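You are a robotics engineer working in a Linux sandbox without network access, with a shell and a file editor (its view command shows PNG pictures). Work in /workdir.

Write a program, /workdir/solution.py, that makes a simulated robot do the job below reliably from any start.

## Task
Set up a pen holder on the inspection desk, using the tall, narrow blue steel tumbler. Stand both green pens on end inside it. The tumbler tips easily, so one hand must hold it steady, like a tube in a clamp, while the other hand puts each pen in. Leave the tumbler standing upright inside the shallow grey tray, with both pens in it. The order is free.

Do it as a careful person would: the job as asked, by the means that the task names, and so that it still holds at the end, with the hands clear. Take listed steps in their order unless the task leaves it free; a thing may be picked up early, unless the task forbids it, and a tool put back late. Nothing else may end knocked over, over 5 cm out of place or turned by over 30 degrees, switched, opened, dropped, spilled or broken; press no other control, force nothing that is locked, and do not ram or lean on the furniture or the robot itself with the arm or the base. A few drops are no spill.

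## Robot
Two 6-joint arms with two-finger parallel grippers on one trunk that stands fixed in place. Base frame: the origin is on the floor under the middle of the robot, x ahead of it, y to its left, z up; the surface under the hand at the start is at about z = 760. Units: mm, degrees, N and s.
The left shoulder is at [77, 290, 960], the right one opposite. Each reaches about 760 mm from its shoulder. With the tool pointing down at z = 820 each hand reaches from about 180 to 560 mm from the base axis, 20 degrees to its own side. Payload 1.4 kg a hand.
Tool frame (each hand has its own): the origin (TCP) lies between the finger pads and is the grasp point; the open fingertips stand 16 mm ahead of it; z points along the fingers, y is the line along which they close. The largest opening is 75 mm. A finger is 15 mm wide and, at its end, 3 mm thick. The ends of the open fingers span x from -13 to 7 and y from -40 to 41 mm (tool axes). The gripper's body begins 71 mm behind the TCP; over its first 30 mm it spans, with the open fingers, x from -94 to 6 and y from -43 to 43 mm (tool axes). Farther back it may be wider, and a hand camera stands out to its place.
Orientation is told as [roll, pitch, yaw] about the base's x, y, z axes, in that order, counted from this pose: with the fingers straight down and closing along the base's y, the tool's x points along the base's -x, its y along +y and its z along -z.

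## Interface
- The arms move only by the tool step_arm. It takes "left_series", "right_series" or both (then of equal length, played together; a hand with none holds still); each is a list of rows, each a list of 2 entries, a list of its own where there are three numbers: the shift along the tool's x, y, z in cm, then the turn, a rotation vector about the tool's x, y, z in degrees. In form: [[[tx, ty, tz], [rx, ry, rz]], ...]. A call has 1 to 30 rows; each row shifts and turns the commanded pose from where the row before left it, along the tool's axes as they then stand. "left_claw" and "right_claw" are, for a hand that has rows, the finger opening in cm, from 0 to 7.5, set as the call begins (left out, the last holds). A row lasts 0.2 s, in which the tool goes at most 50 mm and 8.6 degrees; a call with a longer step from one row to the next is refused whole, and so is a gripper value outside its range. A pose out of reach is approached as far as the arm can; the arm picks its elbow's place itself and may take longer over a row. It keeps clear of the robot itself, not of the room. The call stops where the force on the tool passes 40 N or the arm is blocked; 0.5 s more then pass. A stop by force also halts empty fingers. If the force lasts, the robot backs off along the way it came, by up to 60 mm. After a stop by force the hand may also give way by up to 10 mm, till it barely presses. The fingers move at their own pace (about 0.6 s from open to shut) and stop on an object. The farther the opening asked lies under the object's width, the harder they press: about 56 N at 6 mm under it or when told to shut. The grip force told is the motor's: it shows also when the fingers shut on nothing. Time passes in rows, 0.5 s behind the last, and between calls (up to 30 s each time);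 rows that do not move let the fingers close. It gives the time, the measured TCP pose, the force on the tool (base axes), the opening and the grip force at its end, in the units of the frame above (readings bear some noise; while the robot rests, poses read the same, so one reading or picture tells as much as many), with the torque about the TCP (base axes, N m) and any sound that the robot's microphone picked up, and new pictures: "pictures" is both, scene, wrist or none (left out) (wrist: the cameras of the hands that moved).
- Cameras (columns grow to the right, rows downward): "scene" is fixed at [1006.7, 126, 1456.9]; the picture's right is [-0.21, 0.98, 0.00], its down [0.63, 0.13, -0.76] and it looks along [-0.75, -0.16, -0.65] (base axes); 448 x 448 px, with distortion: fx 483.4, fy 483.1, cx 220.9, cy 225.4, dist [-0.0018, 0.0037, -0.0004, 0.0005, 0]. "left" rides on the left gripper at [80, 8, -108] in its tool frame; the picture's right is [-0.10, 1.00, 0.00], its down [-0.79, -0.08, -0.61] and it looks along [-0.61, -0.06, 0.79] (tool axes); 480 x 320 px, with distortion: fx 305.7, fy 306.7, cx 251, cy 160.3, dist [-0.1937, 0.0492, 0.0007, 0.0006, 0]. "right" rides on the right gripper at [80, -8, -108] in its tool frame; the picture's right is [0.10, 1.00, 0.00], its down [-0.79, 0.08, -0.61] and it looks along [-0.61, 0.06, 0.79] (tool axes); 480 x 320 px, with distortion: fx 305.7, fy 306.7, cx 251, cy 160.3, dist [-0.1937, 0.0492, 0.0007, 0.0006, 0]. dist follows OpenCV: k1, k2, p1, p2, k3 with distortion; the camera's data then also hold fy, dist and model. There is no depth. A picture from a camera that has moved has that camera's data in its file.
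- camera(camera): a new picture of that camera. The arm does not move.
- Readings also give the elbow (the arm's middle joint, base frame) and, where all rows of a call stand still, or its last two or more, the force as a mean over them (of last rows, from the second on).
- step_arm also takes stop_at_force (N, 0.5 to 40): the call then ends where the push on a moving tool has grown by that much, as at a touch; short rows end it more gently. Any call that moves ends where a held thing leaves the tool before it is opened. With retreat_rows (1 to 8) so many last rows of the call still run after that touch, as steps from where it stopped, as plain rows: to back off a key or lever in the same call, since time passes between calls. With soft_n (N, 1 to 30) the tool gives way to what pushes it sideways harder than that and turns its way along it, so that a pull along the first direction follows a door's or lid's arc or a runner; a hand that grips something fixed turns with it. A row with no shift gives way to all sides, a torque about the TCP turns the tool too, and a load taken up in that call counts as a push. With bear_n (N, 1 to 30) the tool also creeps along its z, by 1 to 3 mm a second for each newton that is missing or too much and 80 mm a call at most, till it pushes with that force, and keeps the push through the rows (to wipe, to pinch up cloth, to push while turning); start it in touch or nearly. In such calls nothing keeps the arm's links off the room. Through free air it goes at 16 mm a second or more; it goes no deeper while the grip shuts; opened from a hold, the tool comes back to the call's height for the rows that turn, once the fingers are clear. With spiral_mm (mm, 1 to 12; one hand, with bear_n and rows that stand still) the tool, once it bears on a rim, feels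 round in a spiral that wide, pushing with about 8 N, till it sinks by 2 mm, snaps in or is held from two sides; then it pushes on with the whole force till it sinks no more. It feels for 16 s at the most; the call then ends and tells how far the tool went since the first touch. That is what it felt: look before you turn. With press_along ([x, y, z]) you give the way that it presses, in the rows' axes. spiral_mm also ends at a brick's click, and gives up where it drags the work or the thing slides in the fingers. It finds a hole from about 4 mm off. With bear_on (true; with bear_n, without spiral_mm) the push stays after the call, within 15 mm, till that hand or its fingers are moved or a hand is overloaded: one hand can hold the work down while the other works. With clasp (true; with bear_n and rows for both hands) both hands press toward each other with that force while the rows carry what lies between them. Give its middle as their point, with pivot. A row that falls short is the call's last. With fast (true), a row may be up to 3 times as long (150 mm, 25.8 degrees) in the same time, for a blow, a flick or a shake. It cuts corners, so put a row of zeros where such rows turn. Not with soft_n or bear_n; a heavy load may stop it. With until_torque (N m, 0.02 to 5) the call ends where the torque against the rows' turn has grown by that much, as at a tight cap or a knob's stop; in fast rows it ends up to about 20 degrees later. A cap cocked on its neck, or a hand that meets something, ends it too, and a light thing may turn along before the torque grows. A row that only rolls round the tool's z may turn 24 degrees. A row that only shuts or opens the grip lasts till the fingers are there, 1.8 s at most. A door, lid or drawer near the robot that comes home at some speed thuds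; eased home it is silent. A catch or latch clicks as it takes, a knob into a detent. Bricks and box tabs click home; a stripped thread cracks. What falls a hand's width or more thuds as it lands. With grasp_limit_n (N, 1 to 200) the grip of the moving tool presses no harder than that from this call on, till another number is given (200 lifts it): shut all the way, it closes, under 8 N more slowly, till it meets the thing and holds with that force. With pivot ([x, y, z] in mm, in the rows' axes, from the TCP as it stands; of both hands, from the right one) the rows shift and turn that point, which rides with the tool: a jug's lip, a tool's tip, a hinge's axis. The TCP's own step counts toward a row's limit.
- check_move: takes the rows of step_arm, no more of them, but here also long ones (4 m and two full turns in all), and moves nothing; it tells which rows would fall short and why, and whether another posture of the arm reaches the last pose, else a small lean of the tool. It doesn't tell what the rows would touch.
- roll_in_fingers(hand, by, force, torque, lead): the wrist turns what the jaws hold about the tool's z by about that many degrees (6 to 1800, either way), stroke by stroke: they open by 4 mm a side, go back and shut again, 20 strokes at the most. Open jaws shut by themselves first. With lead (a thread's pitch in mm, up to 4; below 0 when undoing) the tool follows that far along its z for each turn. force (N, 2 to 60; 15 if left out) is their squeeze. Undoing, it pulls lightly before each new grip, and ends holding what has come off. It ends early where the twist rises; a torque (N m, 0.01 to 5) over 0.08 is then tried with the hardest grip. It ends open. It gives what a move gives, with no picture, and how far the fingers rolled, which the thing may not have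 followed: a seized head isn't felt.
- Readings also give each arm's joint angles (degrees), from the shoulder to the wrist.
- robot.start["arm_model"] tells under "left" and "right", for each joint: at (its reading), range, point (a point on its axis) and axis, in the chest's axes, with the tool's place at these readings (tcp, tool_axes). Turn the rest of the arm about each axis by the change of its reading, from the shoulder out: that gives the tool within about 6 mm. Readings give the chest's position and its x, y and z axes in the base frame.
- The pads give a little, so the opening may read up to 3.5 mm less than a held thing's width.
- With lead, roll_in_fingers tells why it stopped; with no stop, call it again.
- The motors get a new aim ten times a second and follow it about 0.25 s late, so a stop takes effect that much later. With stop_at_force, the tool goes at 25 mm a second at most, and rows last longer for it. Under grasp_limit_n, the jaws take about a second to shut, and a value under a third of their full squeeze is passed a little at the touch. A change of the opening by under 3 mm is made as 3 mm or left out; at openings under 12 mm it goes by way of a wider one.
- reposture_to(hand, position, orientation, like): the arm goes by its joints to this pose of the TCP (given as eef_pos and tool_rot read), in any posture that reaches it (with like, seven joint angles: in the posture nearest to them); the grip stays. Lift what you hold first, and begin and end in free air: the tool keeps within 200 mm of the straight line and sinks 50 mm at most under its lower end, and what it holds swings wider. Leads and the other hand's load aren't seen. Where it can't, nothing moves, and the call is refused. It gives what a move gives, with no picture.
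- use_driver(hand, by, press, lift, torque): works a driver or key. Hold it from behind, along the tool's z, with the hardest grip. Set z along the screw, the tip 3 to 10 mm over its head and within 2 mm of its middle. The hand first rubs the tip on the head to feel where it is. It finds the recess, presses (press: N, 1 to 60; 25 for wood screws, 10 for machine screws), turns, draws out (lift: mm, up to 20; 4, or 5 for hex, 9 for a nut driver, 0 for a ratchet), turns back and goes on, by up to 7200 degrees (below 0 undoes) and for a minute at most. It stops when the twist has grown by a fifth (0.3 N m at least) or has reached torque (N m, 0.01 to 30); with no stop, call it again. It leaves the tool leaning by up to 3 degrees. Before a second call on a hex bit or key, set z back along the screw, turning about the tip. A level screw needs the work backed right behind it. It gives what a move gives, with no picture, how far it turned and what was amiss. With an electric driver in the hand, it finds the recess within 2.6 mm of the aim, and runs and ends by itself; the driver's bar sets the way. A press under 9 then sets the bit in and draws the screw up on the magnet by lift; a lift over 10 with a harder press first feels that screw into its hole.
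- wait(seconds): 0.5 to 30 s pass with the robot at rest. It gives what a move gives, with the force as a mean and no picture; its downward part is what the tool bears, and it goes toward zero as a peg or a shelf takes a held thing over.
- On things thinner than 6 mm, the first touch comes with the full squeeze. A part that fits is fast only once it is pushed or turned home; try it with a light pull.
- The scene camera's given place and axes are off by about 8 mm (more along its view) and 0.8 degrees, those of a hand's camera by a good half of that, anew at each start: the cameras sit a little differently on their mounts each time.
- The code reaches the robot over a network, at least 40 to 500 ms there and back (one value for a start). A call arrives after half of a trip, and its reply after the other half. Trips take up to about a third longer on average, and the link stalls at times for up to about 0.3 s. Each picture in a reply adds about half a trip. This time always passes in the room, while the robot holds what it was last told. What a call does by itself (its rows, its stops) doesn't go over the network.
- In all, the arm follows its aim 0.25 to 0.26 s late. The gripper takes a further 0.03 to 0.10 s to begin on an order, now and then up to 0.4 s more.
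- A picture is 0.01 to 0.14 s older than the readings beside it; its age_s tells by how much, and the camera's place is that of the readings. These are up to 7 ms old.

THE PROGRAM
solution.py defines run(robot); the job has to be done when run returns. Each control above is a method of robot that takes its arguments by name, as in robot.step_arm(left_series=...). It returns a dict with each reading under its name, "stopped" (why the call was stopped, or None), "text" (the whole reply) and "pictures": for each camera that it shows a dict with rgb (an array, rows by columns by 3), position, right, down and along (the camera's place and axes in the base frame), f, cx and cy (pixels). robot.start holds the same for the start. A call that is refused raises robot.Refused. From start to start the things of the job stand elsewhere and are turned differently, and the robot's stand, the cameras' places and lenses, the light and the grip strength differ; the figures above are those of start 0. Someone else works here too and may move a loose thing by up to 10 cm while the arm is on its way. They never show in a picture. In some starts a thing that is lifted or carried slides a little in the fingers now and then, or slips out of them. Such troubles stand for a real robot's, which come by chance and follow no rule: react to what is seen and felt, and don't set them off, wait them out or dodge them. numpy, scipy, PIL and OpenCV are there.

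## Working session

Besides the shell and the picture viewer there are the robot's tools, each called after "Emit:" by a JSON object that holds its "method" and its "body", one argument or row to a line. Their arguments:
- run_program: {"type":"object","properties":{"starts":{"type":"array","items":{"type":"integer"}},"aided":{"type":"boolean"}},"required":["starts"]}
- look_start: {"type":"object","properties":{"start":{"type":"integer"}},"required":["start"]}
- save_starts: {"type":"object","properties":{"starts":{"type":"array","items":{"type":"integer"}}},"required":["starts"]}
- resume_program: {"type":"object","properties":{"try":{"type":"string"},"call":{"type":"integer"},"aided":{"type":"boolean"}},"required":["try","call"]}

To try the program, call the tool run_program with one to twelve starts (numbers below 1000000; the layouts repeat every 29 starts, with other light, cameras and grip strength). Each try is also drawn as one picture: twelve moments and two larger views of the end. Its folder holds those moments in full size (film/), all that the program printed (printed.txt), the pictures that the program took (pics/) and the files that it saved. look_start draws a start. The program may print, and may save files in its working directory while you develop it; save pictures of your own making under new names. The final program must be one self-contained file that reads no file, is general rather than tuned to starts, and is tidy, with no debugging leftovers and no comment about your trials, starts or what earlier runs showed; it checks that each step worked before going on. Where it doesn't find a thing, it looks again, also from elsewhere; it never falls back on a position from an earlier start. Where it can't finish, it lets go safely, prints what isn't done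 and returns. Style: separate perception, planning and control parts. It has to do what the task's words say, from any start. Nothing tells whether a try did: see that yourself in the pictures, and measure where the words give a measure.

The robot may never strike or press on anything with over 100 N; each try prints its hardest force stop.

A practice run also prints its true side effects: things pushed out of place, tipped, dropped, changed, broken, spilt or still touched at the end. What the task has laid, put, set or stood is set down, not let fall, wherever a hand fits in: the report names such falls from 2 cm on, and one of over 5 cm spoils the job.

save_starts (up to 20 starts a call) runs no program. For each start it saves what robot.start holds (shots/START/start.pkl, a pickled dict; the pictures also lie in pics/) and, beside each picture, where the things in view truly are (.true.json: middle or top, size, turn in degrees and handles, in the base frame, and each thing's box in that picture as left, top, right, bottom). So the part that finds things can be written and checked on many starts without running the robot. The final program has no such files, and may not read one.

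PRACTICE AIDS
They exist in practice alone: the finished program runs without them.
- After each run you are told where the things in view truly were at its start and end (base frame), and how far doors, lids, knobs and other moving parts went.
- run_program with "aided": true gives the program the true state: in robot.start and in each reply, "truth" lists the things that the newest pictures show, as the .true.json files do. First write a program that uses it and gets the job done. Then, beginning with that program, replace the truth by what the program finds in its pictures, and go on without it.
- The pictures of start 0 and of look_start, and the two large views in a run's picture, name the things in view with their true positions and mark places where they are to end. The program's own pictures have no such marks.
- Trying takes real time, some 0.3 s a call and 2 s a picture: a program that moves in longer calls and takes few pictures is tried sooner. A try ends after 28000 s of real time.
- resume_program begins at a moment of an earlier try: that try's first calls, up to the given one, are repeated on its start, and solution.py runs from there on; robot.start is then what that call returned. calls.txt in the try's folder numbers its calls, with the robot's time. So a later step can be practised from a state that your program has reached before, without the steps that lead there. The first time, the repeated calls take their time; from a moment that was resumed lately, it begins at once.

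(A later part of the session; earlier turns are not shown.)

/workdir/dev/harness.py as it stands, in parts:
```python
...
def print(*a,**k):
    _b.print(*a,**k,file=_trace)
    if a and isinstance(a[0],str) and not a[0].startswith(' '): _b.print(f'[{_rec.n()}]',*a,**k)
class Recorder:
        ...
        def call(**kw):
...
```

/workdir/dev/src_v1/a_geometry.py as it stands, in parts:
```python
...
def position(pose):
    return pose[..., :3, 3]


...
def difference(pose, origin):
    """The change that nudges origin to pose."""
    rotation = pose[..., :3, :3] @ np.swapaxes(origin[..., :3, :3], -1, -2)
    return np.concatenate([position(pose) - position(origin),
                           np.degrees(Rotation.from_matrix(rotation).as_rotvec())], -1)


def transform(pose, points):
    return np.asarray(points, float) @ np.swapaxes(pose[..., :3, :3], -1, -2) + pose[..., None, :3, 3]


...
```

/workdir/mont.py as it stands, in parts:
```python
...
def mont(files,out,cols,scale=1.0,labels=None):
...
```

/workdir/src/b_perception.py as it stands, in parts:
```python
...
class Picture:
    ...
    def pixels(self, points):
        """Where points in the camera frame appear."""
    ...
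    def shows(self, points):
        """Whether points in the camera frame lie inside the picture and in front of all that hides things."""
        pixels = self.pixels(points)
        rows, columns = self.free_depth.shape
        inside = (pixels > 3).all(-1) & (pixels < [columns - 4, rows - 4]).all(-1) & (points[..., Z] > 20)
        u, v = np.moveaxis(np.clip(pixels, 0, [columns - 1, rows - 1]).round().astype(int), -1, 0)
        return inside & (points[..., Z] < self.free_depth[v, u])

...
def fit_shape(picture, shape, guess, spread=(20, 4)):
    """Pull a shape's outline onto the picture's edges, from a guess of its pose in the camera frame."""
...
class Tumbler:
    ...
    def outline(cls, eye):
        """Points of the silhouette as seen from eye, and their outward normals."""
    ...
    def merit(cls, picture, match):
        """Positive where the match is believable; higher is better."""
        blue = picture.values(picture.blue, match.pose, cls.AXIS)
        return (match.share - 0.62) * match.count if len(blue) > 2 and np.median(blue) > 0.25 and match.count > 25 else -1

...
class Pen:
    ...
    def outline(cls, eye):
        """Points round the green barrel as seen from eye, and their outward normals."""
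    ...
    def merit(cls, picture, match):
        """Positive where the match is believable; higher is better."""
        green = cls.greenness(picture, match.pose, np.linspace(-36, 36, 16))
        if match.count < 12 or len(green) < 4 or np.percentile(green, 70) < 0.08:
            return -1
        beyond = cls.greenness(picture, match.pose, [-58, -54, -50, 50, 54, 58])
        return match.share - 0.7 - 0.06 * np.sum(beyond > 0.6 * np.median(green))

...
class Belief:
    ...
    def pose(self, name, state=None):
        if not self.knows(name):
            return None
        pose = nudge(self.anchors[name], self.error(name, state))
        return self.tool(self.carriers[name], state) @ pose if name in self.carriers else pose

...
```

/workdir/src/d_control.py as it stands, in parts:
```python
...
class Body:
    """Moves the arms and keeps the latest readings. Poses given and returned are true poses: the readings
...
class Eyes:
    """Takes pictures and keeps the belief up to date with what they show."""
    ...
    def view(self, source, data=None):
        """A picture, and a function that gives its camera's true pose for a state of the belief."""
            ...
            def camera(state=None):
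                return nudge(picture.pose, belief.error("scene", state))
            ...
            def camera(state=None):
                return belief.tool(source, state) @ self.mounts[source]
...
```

View /workdir/runs/008_start0/film.png

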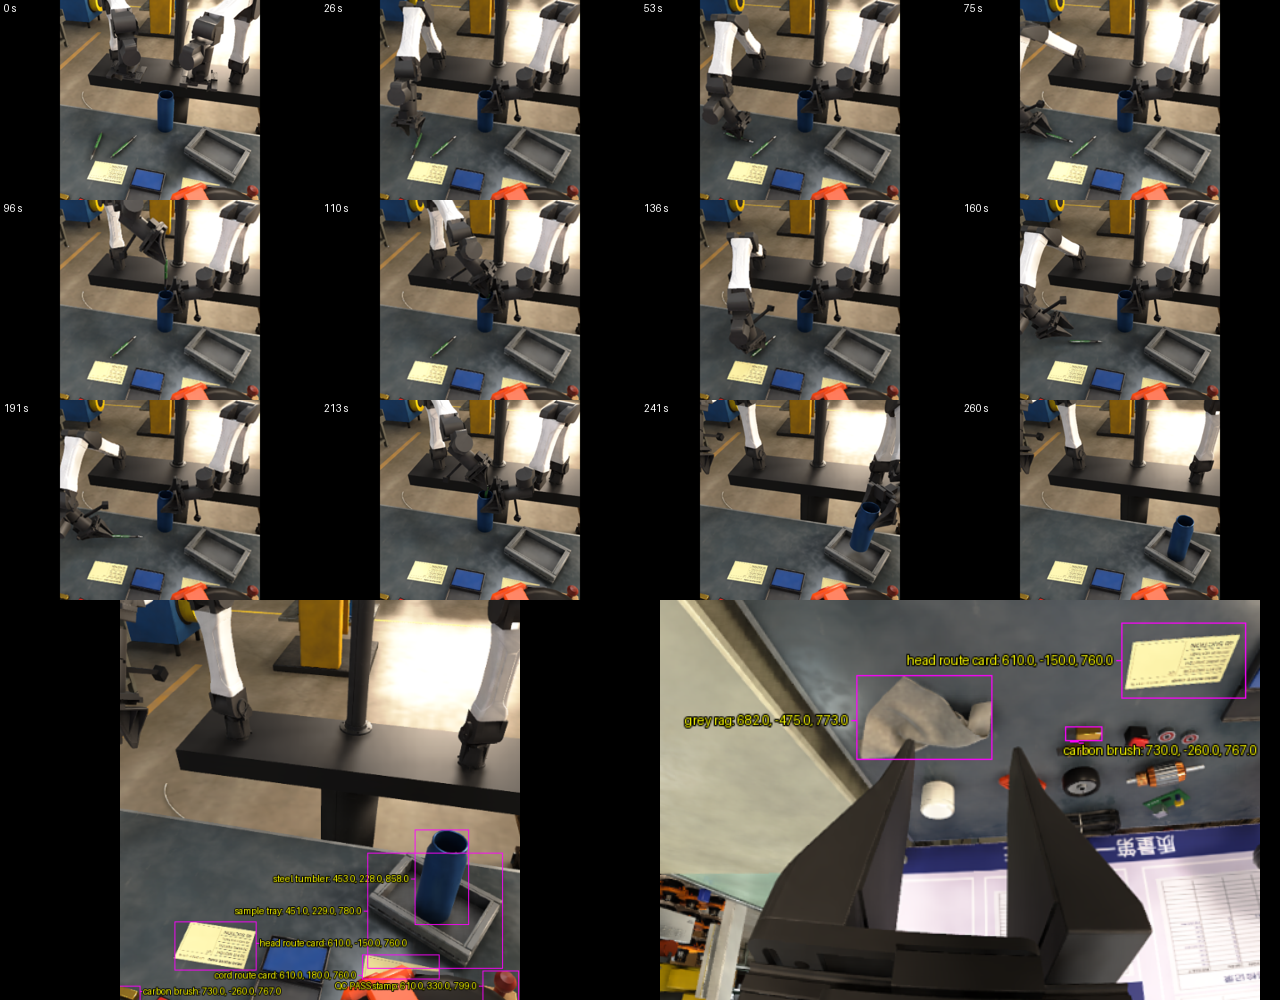

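```bash
cd /workdir && ls runs/008_start0 && grep -v "settle\|^    #[0-9]* [lr] n[0-9]*  t" runs/008_start0/trace.txt | sed -n 8,150p | cut -c1-150
```

```text
calls.txt
film
film.png
log.pkl
pics
printed.txt
solution.py
states.pkl
trace.txt
      fuse pen 1 share 1.00/36 surprise 3 
      adopt pen 2 [ 518.  -132.9  765. ]
      fuse pen 2 share 1.00/36 surprise 1 
      pointing pen 1 -0.08
      pointing pen 2 0.1
      fuse tumbler share 0.98/93 surprise 5 
      fuse tray share 1.00/50 surprise 2 
      fuse pen 1 share 1.00/27 surprise 8 
      pointing pen 1 0.12
      fuse tumbler share 1.00/97 surprise 3 
      fuse pen 1 share 1.00/25 surprise 3 
      fuse pen 2 share 1.00/36 surprise 6 
      pointing pen 1 0.27
      pointing pen 2 0.3
    #1 r n12 {'right_claw': 3.6} t 4.6 [380.8, -381.3, 1026.3] F [3.9, -1.0, 2.3] w 36.0 0.1 
    #2 l n12 {'left_claw': 7.5} t 7.6 [276.8, 95.6, 977.1] F [1.3, -2.1, 1.5] w 75.0 0.1 
    #3 camera left ('mbler', 345, 8, 850, 156, 0) ('pen', 507, -242, 765, 7, 0) ('pen', 488, -130, 765, 154, 0) (' tray', 451, 229, 780, 63, 0)
      fuse tumbler share 0.97/117 surprise 7 
    #4 l n10 {'left_claw': 7.5} t 10.7 [326.9, 125.2, 936.6] F [2.7, -0.4, 1.0] w 75.0 0.0 
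    #5 camera left ('mbler', 345, 8, 850, 156, 0) ('pen', 507, -242, 765, 7, 0) ('pen', 488, -130, 765, 154, 0) (' tray', 451, 229, 780, 63, 0)
      fuse tumbler share 1.00/78 surprise 8 
    #8 camera left ('mbler', 345, 8, 850, 156, 0) ('pen', 507, -242, 765, 7, 0) ('pen', 488, -130, 765, 154, 0) (' tray', 451, 229, 780, 63, 0)
      fuse tumbler share 0.97/66 surprise 1 
    #11 camera left ('mbler', 345, 8, 850, 156, 0) ('pen', 507, -242, 765, 7, 0) ('pen', 488, -130, 765, 154, 0) (' tray', 451, 229, 780, 63, 0)
      fuse tumbler share 0.89/63 surprise 4 
    #13 camera left ('mbler', 345, 8, 850, 156, 0) ('pen', 507, -242, 765, 7, 0) ('pen', 488, -130, 765, 154, 0) (' tray', 451, 229, 780, 63, 0)
    #14 l n6 {'grasp_limit_n': 12, 'left_claw': 0.0} t 21.3 [350.9, 1.4, 882.5] F [-1.18, 1.11, 0.4] w 66.6 11.4 
    #15 l n2 {'grasp_limit_n': 200, 'left_claw': 0.0} t 22.2 [350.6, 1.1, 882.5] F [-0.6, 1.41, 0.22] w 66.2 54.4 
  relay pen 1 -25.44756576761538 [ 486.5 -240.2  765.1] [ 459.6 -267.6  765.1] 80.0
    #16 r n12 {'right_claw': 3.6} t 26.4 [507.2, -236.3, 848.0] F [-0.4, 0.0, 1.5] w 36.0 0.1 
    #18 camera right ('mbler', 345, 8, 850, 156, 0) ('pen', 507, -242, 765, 7, 0) ('pen', 488, -130, 765, 154, 0) (' tray', 451, 229, 780, 63, 0)
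      fuse pen 2 share 1.00/36 surprise 6 
      fuse pen 1 share 1.00/20 surprise 4 
      pointing pen 2 0.44
      pointing pen 1 0.65
      offset 55.0 [-4.8  5.6 -3.3  0.7  0.9  0.6]
    #22 camera right ('mbler', 345, 8, 850, 156, 0) ('pen', 507, -242, 765, 7, 0) ('pen', 488, -130, 765, 154, 0) (' tray', 451, 229, 780, 63, 0)
      fuse pen 1 share 1.00/28 surprise 4 
      fuse pen 2 share 1.00/29 surprise 5 
      pointing pen 1 0.76
      pointing pen 2 0.42
      offset 20 [-0.6  4.1 -0.9 -0.2  0.1  0.3]
    #25 r n7 {'bear_n': 3} t 36.2 [508.4, -241.7, 783.8] F [-1.37, 0.1, 4.25] w 36.0 0.0 
    #26 r n7 {'bear_n': 3} t 38.2 [508.4, -241.6, 783.6] F [-2.09, -0.17, 6.65] w 36.0 0.1 
      touched -2.150386882547423
    #27 camera right ('mbler', 345, 8, 850, 156, 0) ('pen', 507, -242, 765, 7, 0) ('pen', 488, -130, 765, 154, 0) (' tray', 451, 229, 780, 63, 0)
      fuse pen 2 share 1.00/26 surprise 6 
      fuse pen 1 share 0.89/32 surprise 3 
      pointing pen 2 0.35
      pointing pen 1 0.81
      offset 0 [ 0.  -0.2 -0.3 -0.3 -0.7 -0.2]
    #28 r n7 {'bear_n': 2, 'grasp_limit_n': 22, 'right_claw': 0.0} t 41.8 [510.1, -239.2, 783.5] F [-5.0, -0.29, 5.62] w 8.9 28.8 
    #33 r n7 {'bear_n': 2} t 51.1 [470.4, -247.5, 782.4] F [-0.65, -0.06, 3.75] w 8.9 28.4 
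    #34 r n7 {'bear_n': 2} t 53.1 [470.5, -247.5, 782.3] F [-0.44, -0.69, 5.12] w 8.9 28.9 
      touched -1.2607962803574537
    #35 r n4 {'right_claw': 3.6} t 54.6 [481.6, -248.4, 783.5] F [0.09, -0.32, 4.84] w 35.8 0.0 
  pick pen 1 -6.096021911131211 [ 472.6 -267.3  765. ] 80.26685051435595
    #37 r n30 {'right_claw': 3.6} t 63.2 [473.3, -306.3, 854.4] F [-3.8, 1.4, 1.0] w 35.9 0.0 
    #38 r n3 {'right_claw': 3.6} t 64.4 [475.5, -305.1, 851.8] F [-1.4, 1.0, 1.0] w 35.9 0.0 
    #40 camera right ('mbler', 345, 7, 850, 156, 0) ('pen', 471, -250, 765, 82, 18) ('pen', 488, -130, 765, 154, 0) (' tray', 451, 229, 780, 63, 0)
      fuse pen 1 share 0.78/28 surprise 3 
      pointing pen 1 0.61
      offset 55.0 [11.1 -9.4 -3.2  0.1  0.5  0.2]
    #43 camera right ('mbler', 345, 7, 850, 156, 0) ('pen', 471, -250, 765, 82, 18) ('pen', 488, -130, 765, 154, 0) (' tray', 451, 229, 780, 63, 0)
      fuse pen 1 share 0.94/34 surprise 6 
      pointing pen 1 0.26
      offset 55.0 [ 0.6  0.9 -0.1  0.2 -0.2  0.5]
    #47 camera right ('mbler', 345, 7, 850, 156, 0) ('pen', 471, -250, 765, 82, 18) ('pen', 488, -130, 765, 154, 0) (' tray', 451, 229, 780, 63, 0)
      fuse pen 1 share 0.81/29 surprise 12 
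      pointing pen 1 0.32
      offset 20 [ 0.3  1.9  2.9 -0.3 -0.7 -0.3]
    #49 r n7 {'bear_n': 3} t 75.3 [459.8, -315.6, 785.1] F [-4.97, 2.23, 4.25] w 35.8 0.1 
    #50 r n7 {'bear_n': 3} t 77.3 [460.0, -315.2, 785.0] F [-4.83, 1.38, 6.15] w 35.8 0.1 
      touched -0.22134563989664002
    #51 camera right ('mbler', 345, 7, 850, 156, 0) ('pen', 471, -250, 765, 82, 18) ('pen', 488, -130, 765, 154, 0) (' tray', 451, 229, 780, 63, 0)
      fuse pen 1 share 0.86/31 surprise 16 
      pointing pen 1 0.5
      offset 0 [-1.1 -0.3  1.2  0.1 -1.1 -1.2]
    #52 r n7 {'bear_n': 2, 'grasp_limit_n': 22, 'right_claw': 0.0} t 80.8 [461.3, -315.1, 784.7] F [-3.81, 0.81, 5.85] w 10.2 25.9 
    #56 camera right ('mbler', 345, 7, 850, 156, 0) ('pen', 345, -97, 913, -49, 88) ('pen', 488, -130, 765, 154, 0) (' tray', 451, 229, 780, 63, 0)
      fuse tumbler share 0.78/42 surprise 14 
      fuse pen 1 share 0.89/24 surprise 8 
      in hand right True [ 1.6 -1.  -1.2  0.5 -0.2 -0.7]
    #57 camera scene ('mbler', 345, 7, 850, 156, 0) ('pen', 345, -97, 913, -48, 88) ('pen', 488, -130, 765, 154, 0) (' tray', 451, 229, 780, 63, 0)
      fuse tumbler share 0.86/99 surprise 5 
      fuse pen 1 share 1.00/25 surprise 2 
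      in hand scene True [-0.4 -1.   1.3  0.4 -1.  -0.6]
    #61 camera scene ('mbler', 345, 7, 850, 156, 0) ('pen', 345, 5, 1032, -168, 90) ('pen', 488, -130, 765, 154, 0) (' tray', 451, 229, 780, 63, 0)
      fuse tumbler share 0.86/98 surprise 3 
      fuse pen 1 share 1.00/23 surprise 5 
      in hand scene True [ 1.2 -1.  -0.8  0.4 -2.5 -0.6]
    #67 camera right ('mbler', 345, 7, 850, 156, 0) ('pen', 346, 5, 919, -109, 85) ('pen', 488, -130, 765, 154, 0) (' tray', 451, 229, 780, 63, 0)
      in hand right False [ 1.2 -1.  -0.8  0.4 -2.5 -0.6]
    #68 camera scene ('mbler', 345, 7, 850, 156, 0) ('pen', 346, 5, 919, -109, 85) ('pen', 488, -130, 765, 154, 0) (' tray', 451, 229, 780, 63, 0)
      fuse tumbler share 0.86/92 surprise 3 
      fuse pen 1 share 0.95/19 surprise 68 REFUSED
      in hand scene False [ 1.2 -1.  -0.8  0.4 -2.6 -0.6]
    #70 camera right ('mbler', 345, 7, 850, 156, 0) ('pen', 344, 7, 906, -106, 81) ('pen', 488, -130, 765, 154, 0) (' tray', 451, 229, 780, 63, 0)
      in hand right False [ 1.2 -1.  -0.8  0.4 -2.6 -0.6]
      home [ 0.  -0.   0.6 -0.1  0.2 -0. ]
    #76 camera scene ('mbler', 345, 7, 850, 156, 0) ('pen', 346, 7, 875, -103, 80) ('pen', 488, -130, 765, 154, 0) (' tray', 451, 229, 780, 63, 0)
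    #77 camera right ('mbler', 345, 7, 850, 156, 0) ('pen', 346, 7, 875, -103, 80) ('pen', 488, -130, 765, 154, 0) (' tray', 451, 229, 780, 63, 0)
    #78 r n4 {'right_claw': 1.8} t 114.5 [341.8, 16.4, 944.4] F [-1.05, -0.89, 1.24] w 18.2 0.1 
    #80 camera right ('mbler', 345, 7, 850, 156, 0) ('pen', 346, 13, 836, -101, 76) ('pen', 488, -130, 765, 154, 0) (' tray', 451, 229, 780, 63, 0)
  relay pen 2 -27.159073749107133 [ 503.9 -141.8  765.2] [ 465.9 -157.3  765.2] 100.0
    #81 r n21 {'right_claw': 3.6} t 121.7 [490.7, -127.9, 855.5] F [-4.4, -0.8, 0.1] w 36.2 0.0 
    #83 camera right ('mbler', 345, 7, 850, 156, 0) ('pen', 488, -130, 765, 154, 0) (' tray', 451, 229, 780, 63, 0)
      fuse pen 2 share 1.00/36 surprise 4 
      pointing pen 2 0.64
      offset 55.0 [ 0.8 -3.1 -0.  -0.2  0.3 -0. ]
    #87 camera right ('mbler', 345, 7, 850, 156, 0) ('pen', 488, -130, 765, 154, 0) (' tray', 451, 229, 780, 63, 0)
      fuse pen 2 share 1.00/36 surprise 3 
      pointing pen 2 0.82
      offset 20 [-1.  -0.3 -1.1  0.4 -0.6 -0.2]
    #89 r n7 {'bear_n': 3} t 130.2 [490.6, -131.3, 782.0] F [-1.28, -0.46, 3.21] w 36.2 0.0 
    #90 r n7 {'bear_n': 3} t 132.2 [490.5, -131.2, 781.6] F [-2.69, -0.96, 6.04] w 36.2 0.0 
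      touched -2.746013127038509
    #91 camera right ('mbler', 345, 7, 850, 156, 0) ('pen', 488, -130, 765, 154, 0) (' tray', 451, 229, 780, 63, 0)
      fuse pen 2 share 1.00/36 surprise 3 
      pointing pen 2 0.9
      offset 0 [-2.9 -1.  -0.7 -0.9  0.   0.2]
    #92 r n7 {'bear_n': 2, 'grasp_limit_n': 22, 'right_claw': 0.0} t 135.7 [490.9, -132.8, 780.0] F [-6.3, -1.69, 5.17] w 9.0 28.8 
    #97 r n7 {'bear_n': 2} t 144.2 [465.4, -134.4, 782.9] F [-0.59, -0.78, 3.83] w 9.0 29.0 
    #98 r n7 {'bear_n': 2} t 146.2 [465.4, -134.4, 782.7] F [-1.5, -1.31, 5.24] w 9.0 28.9 
      touched -0.5558880375576791
    #99 r n4 {'right_claw': 3.6} t 147.7 [473.1, -132.7, 784.2] F [-2.54, -1.08, 4.78] w 35.9 0.0 
  pick pen 2 -6.603415046306756 [ 474.  -154.4  765. ] 99.6516799281582
    #101 r n9 {'right_claw': 3.6} t 152.1 [491.9, -188.1, 852.7] F [-6.3, 1.0, 1.5] w 36.0 0.0 
    #103 camera right ('mbler', 345, 7, 850, 156, 0) ('pen', 467, -135, 765, 101, 18) (' tray', 451, 229, 780, 63, 0)
      fuse pen 2 share 0.78/28 surprise 2 
      pointing pen 2 0.52
      offset 55.0 [  5.4 -11.7  -3.7   0.2   0.6   0.1]
    #106 camera right ('mbler', 345, 7, 850, 156, 0) ('pen', 467, -135, 765, 101, 18) (' tray', 451, 229, 780, 63, 0)
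      fuse pen 2 share 0.86/31 surprise 9 
      pointing pen 2 0.42
      offset 55.0 [ 2.  -1.2  2.  -0.7 -0.2  0.8]
    #109 camera right ('mbler', 345, 7, 850, 156, 0) ('pen', 467, -135, 765, 101, 18) (' tray', 451, 229, 780, 63, 0)
      fuse pen 2 share 0.81/29 surprise 52 REFUSED
      adopt pen 2 [ 465.3 -164.5  765. ]
      fuse pen 2 share 0.81/29 surprise 42 REFUSED
Setback: the pen is not where it was
    #111 camera scene ('mbler', 345, 7, 850, 156, 0) ('pen', 467, -135, 765, 101, 18) (' tray', 451, 229, 780, 63, 0)
      fuse tumbler share 0.87/97 surprise 3 
```

```bash
cd /workdir && cat > dev/rp.py <<'E'
# replay: rp.py RUN cols scale call... ; draws believed (red) and matched (yellow) outlines
exec(open('/workdir/dev/lib.py').read())
import copy
_C={}
def load(run):
    if run not in _C:
        _C.clear();_C[run]=(pickle.load(open(f'/workdir/runs/{run}/log.pkl','rb')),pickle.load(open(f'/workdir/runs/{run}/states.pkl','rb')))
    return _C[run]
def restore(run,i,src=None):
    L,S=load(run);src=src or L[i][1]['camera'];st=copy.deepcopy(S[(i,src)])
    class R: start=L[0][2]
    body=Body(R);b=body.belief;body.reading=st['reading']
    for k in('mean','cov','anchors','carriers','read_joints'): setattr(b,k,st[k])
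    eyes=Eyes.__new__(Eyes);eyes.body=body;eyes.belief=b;eyes.mounts=st['mounts'];eyes.pointing=st['pointing']
    data=L[i][2]['pictures'][src]
    return eyes,eyes.view(src,data),data
SH={'tumbler':Tumbler,'tray':Tray,'pen 1':Pen,'pen 2':Pen}
def draw(run,i,sc=1,names=None,src=None):
    eyes,v,data=restore(run,i,src);b=eyes.belief
    im=cv2.resize((255*(data['rgb'][...,::-1]/255.)**0.7).astype(np.uint8),None,fx=sc,fy=sc,interpolation=cv2.INTER_CUBIC)
    pt=lambda u:tuple(((u+.5)*sc-.5).round().astype(int).tolist());pic=v.picture;r=1
    for n in list(b.anchors):
        if names and not any(k in n for k in names): continue
        sh=SH[n];P=inv(v.camera())@b.pose(n);pts=transform(P,sh.outline(position(inv(P)))[0])
        for u,s in zip(pic.pixels(pts),pic.shows(pts)): cv2.circle(im,pt(u),r if s else 0,(0,0,255),-1)
        m=fit_shape(pic,sh,P)
        if m is not None:
            print(i,n,'share %.2f/%d merit %.2f'%(m.share,m.count,sh.merit(pic,m)),difference(v.camera()@m.pose,b.pose(n)))
            for u in m.pixels: cv2.circle(im,pt(u),r,(0,255,255),-1)
    return im
if __name__=='__main__':
    run=sys.argv[1];sc=float(sys.argv[3]);ids=[int(a) for a in sys.argv[4:] if a.isdigit()];names=[a for a in sys.argv[4:] if not a.isdigit()]
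    mont([draw(run,i,sc,names) for i in ids],'/workdir/pics/m1.png',int(sys.argv[2]),1.0,ids)
E
python3 dev/rp.py 008_start0 3 1.3 51 106 109 56 67 70 77 80 68 pen tumbler
```

```text
51 pen 1 share 0.86/31 merit 0.16 [ -0.1   0.5 -21.5  -1.5   0.3   1.3]
106 pen 2 share 0.78/28 merit 0.08 [ 0.4 -2.4  1.9  2.7  0.4 -0.4]
109 pen 2 share 0.81/29 merit 0.11 [ -0.7  -0.  -15.9   3.3   0.3   0.8]
56 tumbler share 0.78/42 merit 6.63 [-9.8 21.2 12.   6.  -0.3 -0.1]
56 pen 1 share 0.88/22 merit 0.18 [ -1.2 -13.8  -0.    0.   -1.9   0.2]
67 tumbler share 0.88/29 merit -1.00 [ 0.1 16.4 -0.7  3.4 -1.   0.5]
67 pen 1 share 0.45/13 merit -0.25 [ 1.6 10.  -1.9 -0.1  5.2 -0.5]
70 tumbler share 0.95/35 merit -1.00 [-3.1 16.7 -0.9  4.6  0.   0.9]
70 pen 1 share 0.59/20 merit -0.11 [ 11.4  58.9 -11.3  -0.7  -1.2   0.3]
77 tumbler share 0.81/34 merit 6.44 [-13.5 -30.6  -1.8 -10.6   3.1  -0.4]
77 pen 1 share 0.25/7 merit -1.00 [ 1.   9.3 -2.2  0.9  1.6 -0.4]
80 tumbler share 0.97/32 merit -1.00 [-0.8 12.1  0.3  3.3 -0.5  0.2]
68 tumbler share 0.86/92 merit 22.06 [ 6.6  0.8  6.8 -0.6  1.6  0. ]
68 pen 2 share 1.00/36 merit 0.30 [-0.4  0.8  1.1  0.9  1.9 -0.9]
68 pen 1 share 0.61/14 merit -0.09 [ 3.   2.  -0.2 -6.1 -0.2  0.1]
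```

View /workdir/pics/m1.png

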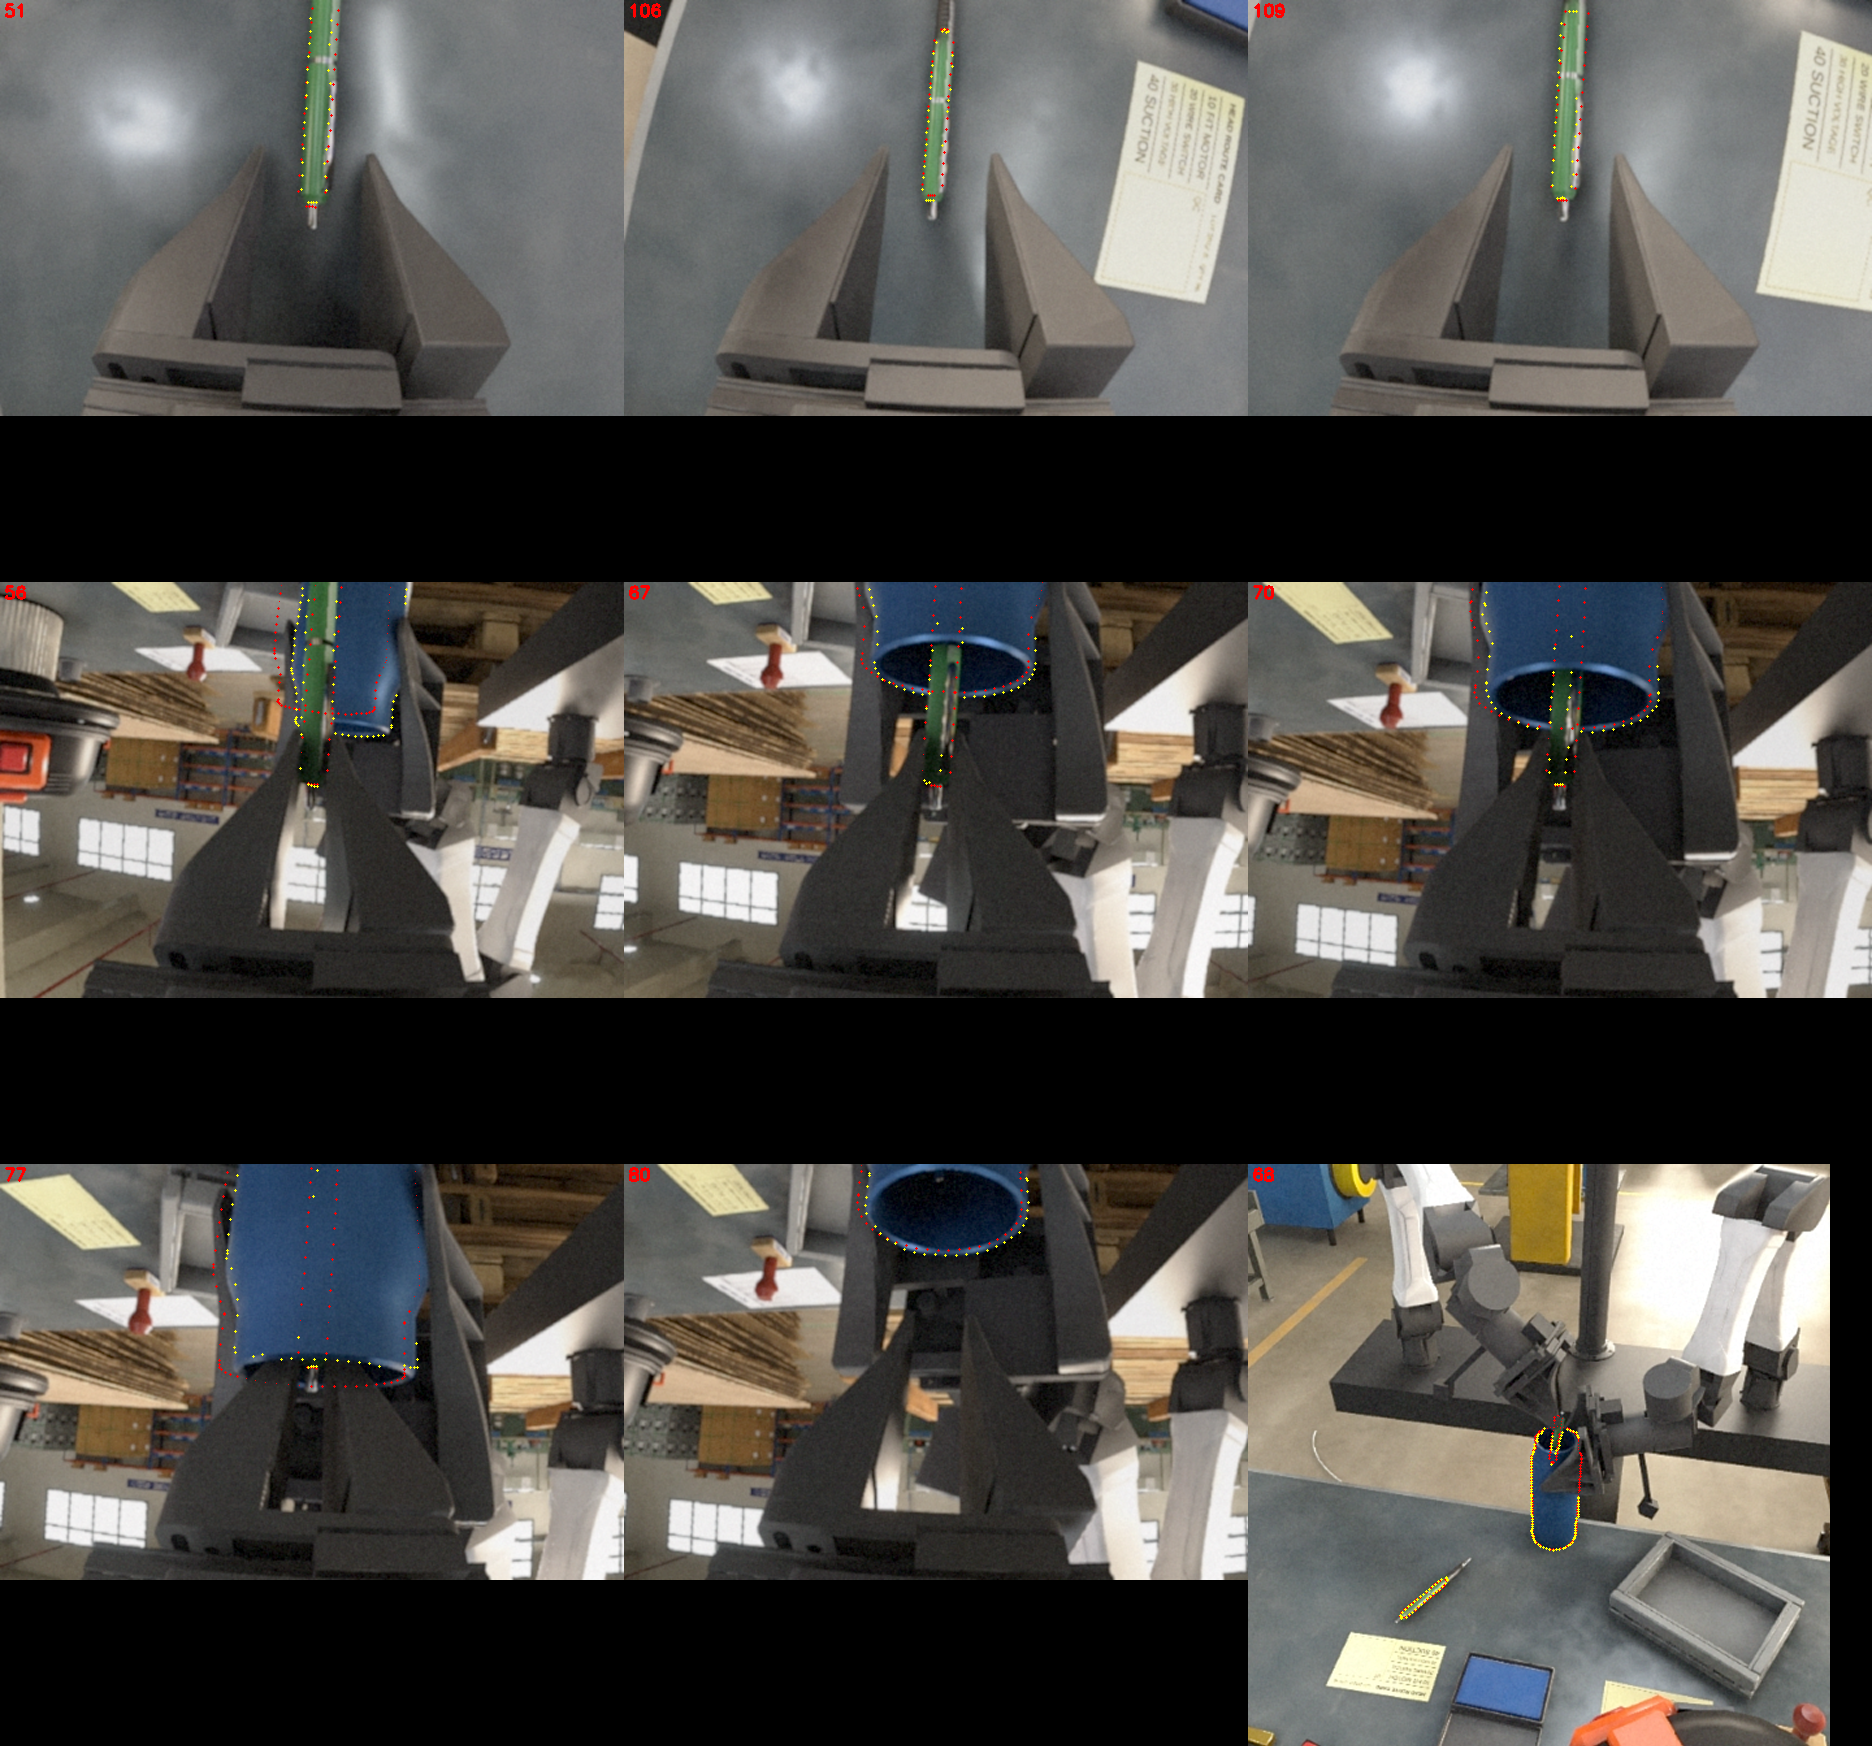

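```bash
cd /workdir && awk '/#160 /,0' runs/008_start0/trace.txt | cut -c1-170 | tail -75; grep -n "#3[3-8] " runs/008_start0/trace.txt | cut -c1-170
```

```text
    #160 r n7  t 222.4 [339.2, 16.3, 1001.4] F [-0.8, -0.4, -3.0] w 18.2 0.0 
    #161 camera right ('mbler', 345, 7, 850, 156, 0) ('pen', 345, 13, 835, -98, 73) (' tray', 451, 229, 780, 63, 0)
    #162 r n19 {'right_claw': 3.6} t 226.9 [395.3, -377.9, 1041.2] F [0.9, -0.6, -1.1] w 36.2 0.0 
    #163 camera scene ('mbler', 345, 7, 850, 156, 0) ('pen', 345, 13, 835, -99, 73) (' tray', 451, 229, 780, 63, 0)
      fuse tumbler share 0.86/96 surprise 2 
      fuse tray share 0.89/57 surprise 7 
      settle [ 0.  -0.  20.2  0.   0.   0. ]
    #164 l n4  t 228.5 [344.4, 4.8, 885.2] F [0.3, 0.3, -5.0] w 66.2 54.1 
      settle [ 6.7 -4.2 18.1 -1.9 -3.  -0.3]
    #165 l n4  t 229.9 [353.4, 0.8, 903.3] F [2.1, -1.0, -0.8] w 66.2 53.7 
      settle [-2.  -0.3  0.2 -0.4 -0.2 -0.4]
      settle [33.1 71.9  0.2 -0.3 -0.2  9.6]
    #166 l n9  t 232.3 [387.8, 70.5, 906.4] F [3.3, -2.1, -3.3] w 66.2 54.2 
      settle [-1.5  3.4 -2.6  0.8 -0.3 -0.1]
      settle [-1.5  3.4 37.4  0.8 -0.3 -0.1]
    #167 l n6  t 234.1 [383.7, 74.1, 941.7] F [0.3, -1.3, -4.8] w 66.2 54.0 
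      settle [ 2.6 -0.2  3.   0.4 -0.  -0.1]
    #168 l n3  t 235.2 [386.2, 73.7, 945.4] F [-1.5, -0.5, -4.5] w 66.2 53.9 
      settle [ 0.1  0.3 -0.6 -0.1 -0.2  0.1]
    #169 camera scene ('mbler', 377, 78, 913, 165, 0) ('pen', 377, 85, 898, -91, 72) (' tray', 451, 229, 780, 63, 0)
      fuse tumbler share 0.91/106 surprise 2 
      fuse tray share 0.91/58 surprise 2 
      settle [ 0.   0.1 -2.2 -0.   0.  -0. ]
      settle [ 73.5 152.5  -2.2  -0.    0.   21.1]
    #170 l n17  t 239.4 [457.2, 225.7, 948.3] F [-3.9, -1.1, -1.4] w 65.9 52.0 
      settle [ 0.7  3.3 -5.3  1.2  0.6  0.1]
    #171 l n3  t 240.5 [458.6, 228.8, 945.4] F [-3.1, -1.7, -2.7] w 65.9 52.0 
      settle [-0.9  0.3 -2.4  0.4  0.4  0.1]
    #172 camera scene ('mbler', 449, 232, 914, -176, 2) ('pen', 447, 238, 899, -71, 71) (' tray', 451, 229, 780, 63, 0)
      fuse tumbler share 0.95/106 surprise 5 
      fuse tray share 0.93/51 surprise 2 
      settle [ 3.9 -2.4 -4.9  1.1  1.8  0.1]
    #173 l n3  t 241.9 [461.5, 228.3, 940.2] F [-4.2, -0.7, -2.3] w 65.9 51.6 
      settle [ 0.7 -1.9  0.2 -0.1 -0.2  0. ]
      settle [-3.  -1.7  0.2 -0.1 -0.2  0.2]
    #174 l n3  t 243.1 [461.4, 227.3, 939.6] F [1.6, 1.4, -2.4] w 65.9 52.0 
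      settle [-2.9 -0.7  0.8 -0.  -0.2 -0.2]
    #175 l n3  t 244.2 [459.6, 226.7, 937.7] F [3.0, 0.7, -2.5] w 65.9 51.9 
      settle [-1.1 -0.1  2.7 -0.1 -0.4 -0.3]
    #176 camera scene ('mbler', 450, 232, 906, -175, 1) ('pen', 447, 238, 891, -75, 72) (' tray', 451, 229, 780, 63, 0)
      fuse tumbler share 0.96/107 surprise 5 
      fuse tray share 0.93/51 surprise 2 
      settle [ -1.8  -1.7 -38.8   0.1  -0.2  -0.2]
    #177 l n6  t 246.2 [458.2, 225.6, 904.2] F [-0.6, 1.7, 0.3] w 65.9 52.5 
      settle [-0.5 -0.7 -5.8  0.   0.6  0. ]
    #178 l n3  t 247.3 [456.2, 224.6, 898.5] F [1.7, 1.0, -2.2] w 65.9 52.3 
      settle [ 1.4  0.3 -0.2 -0.2  0.3  0.2]
    #179 l n7 {'bear_n': 3} t 249.3 [459.7, 223.8, 893.3] F [-1.35, 0.93, 3.24] w 65.9 52.8 
    #180 l n7 {'bear_n': 3} t 251.2 [460.8, 222.8, 892.6] F [-1.5, 0.75, 4.84] w 65.9 52.8 
      touched 4.529818170493854
    #181 l n4 {'left_claw': 7.5} t 253.0 [460.8, 223.0, 892.8] F [0.08, 0.04, -0.27] w 75.0 0.1 
    #182 l n11  t 255.8 [418.2, 277.5, 898.3] F [3.1, 0.2, -1.9] w 75.0 0.1 
    #183 l n18 {'left_claw': 3.6} t 260.0 [374.7, 388.0, 1021.2] F [-0.3, 0.7, -1.3] w 36.0 0.1 
    #184 camera scene ('mbler', 453, 228, 858, -177, 0) ('pen', 451, 234, 843, -76, 73) (' tray', 451, 229, 780, 63, 0)
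      fuse tumbler share 0.97/117 surprise 3 
      fuse tray share 1.00/51 surprise 1 
Done: both pens stand in the tumbler, and the tumbler stands in the tray.
cpu 12
96:    #33 r n7 {'bear_n': 2} t 51.1 [470.4, -247.5, 782.4] F [-0.65, -0.06, 3.75] w 8.9 28.4 
97:    #34 r n7 {'bear_n': 2} t 53.1 [470.5, -247.5, 782.3] F [-0.44, -0.69, 5.12] w 8.9 28.9 
99:    #35 r n4 {'right_claw': 3.6} t 54.6 [481.6, -248.4, 783.5] F [0.09, -0.32, 4.84] w 35.8 0.0 
100:    #36 r n7  t 56.6 [464.6, -248.5, 826.7] F [0.2, 1.1, -2.2] w 35.9 0.2 
102:    #37 r n30 {'right_claw': 3.6} t 63.2 [473.3, -306.3, 854.4] F [-3.8, 1.4, 1.0] w 35.9 0.0 
103:    #38 r n3 {'right_claw': 3.6} t 64.4 [475.5, -305.1, 851.8] F [-1.4, 1.0, 1.0] w 35.9 0.0 
```

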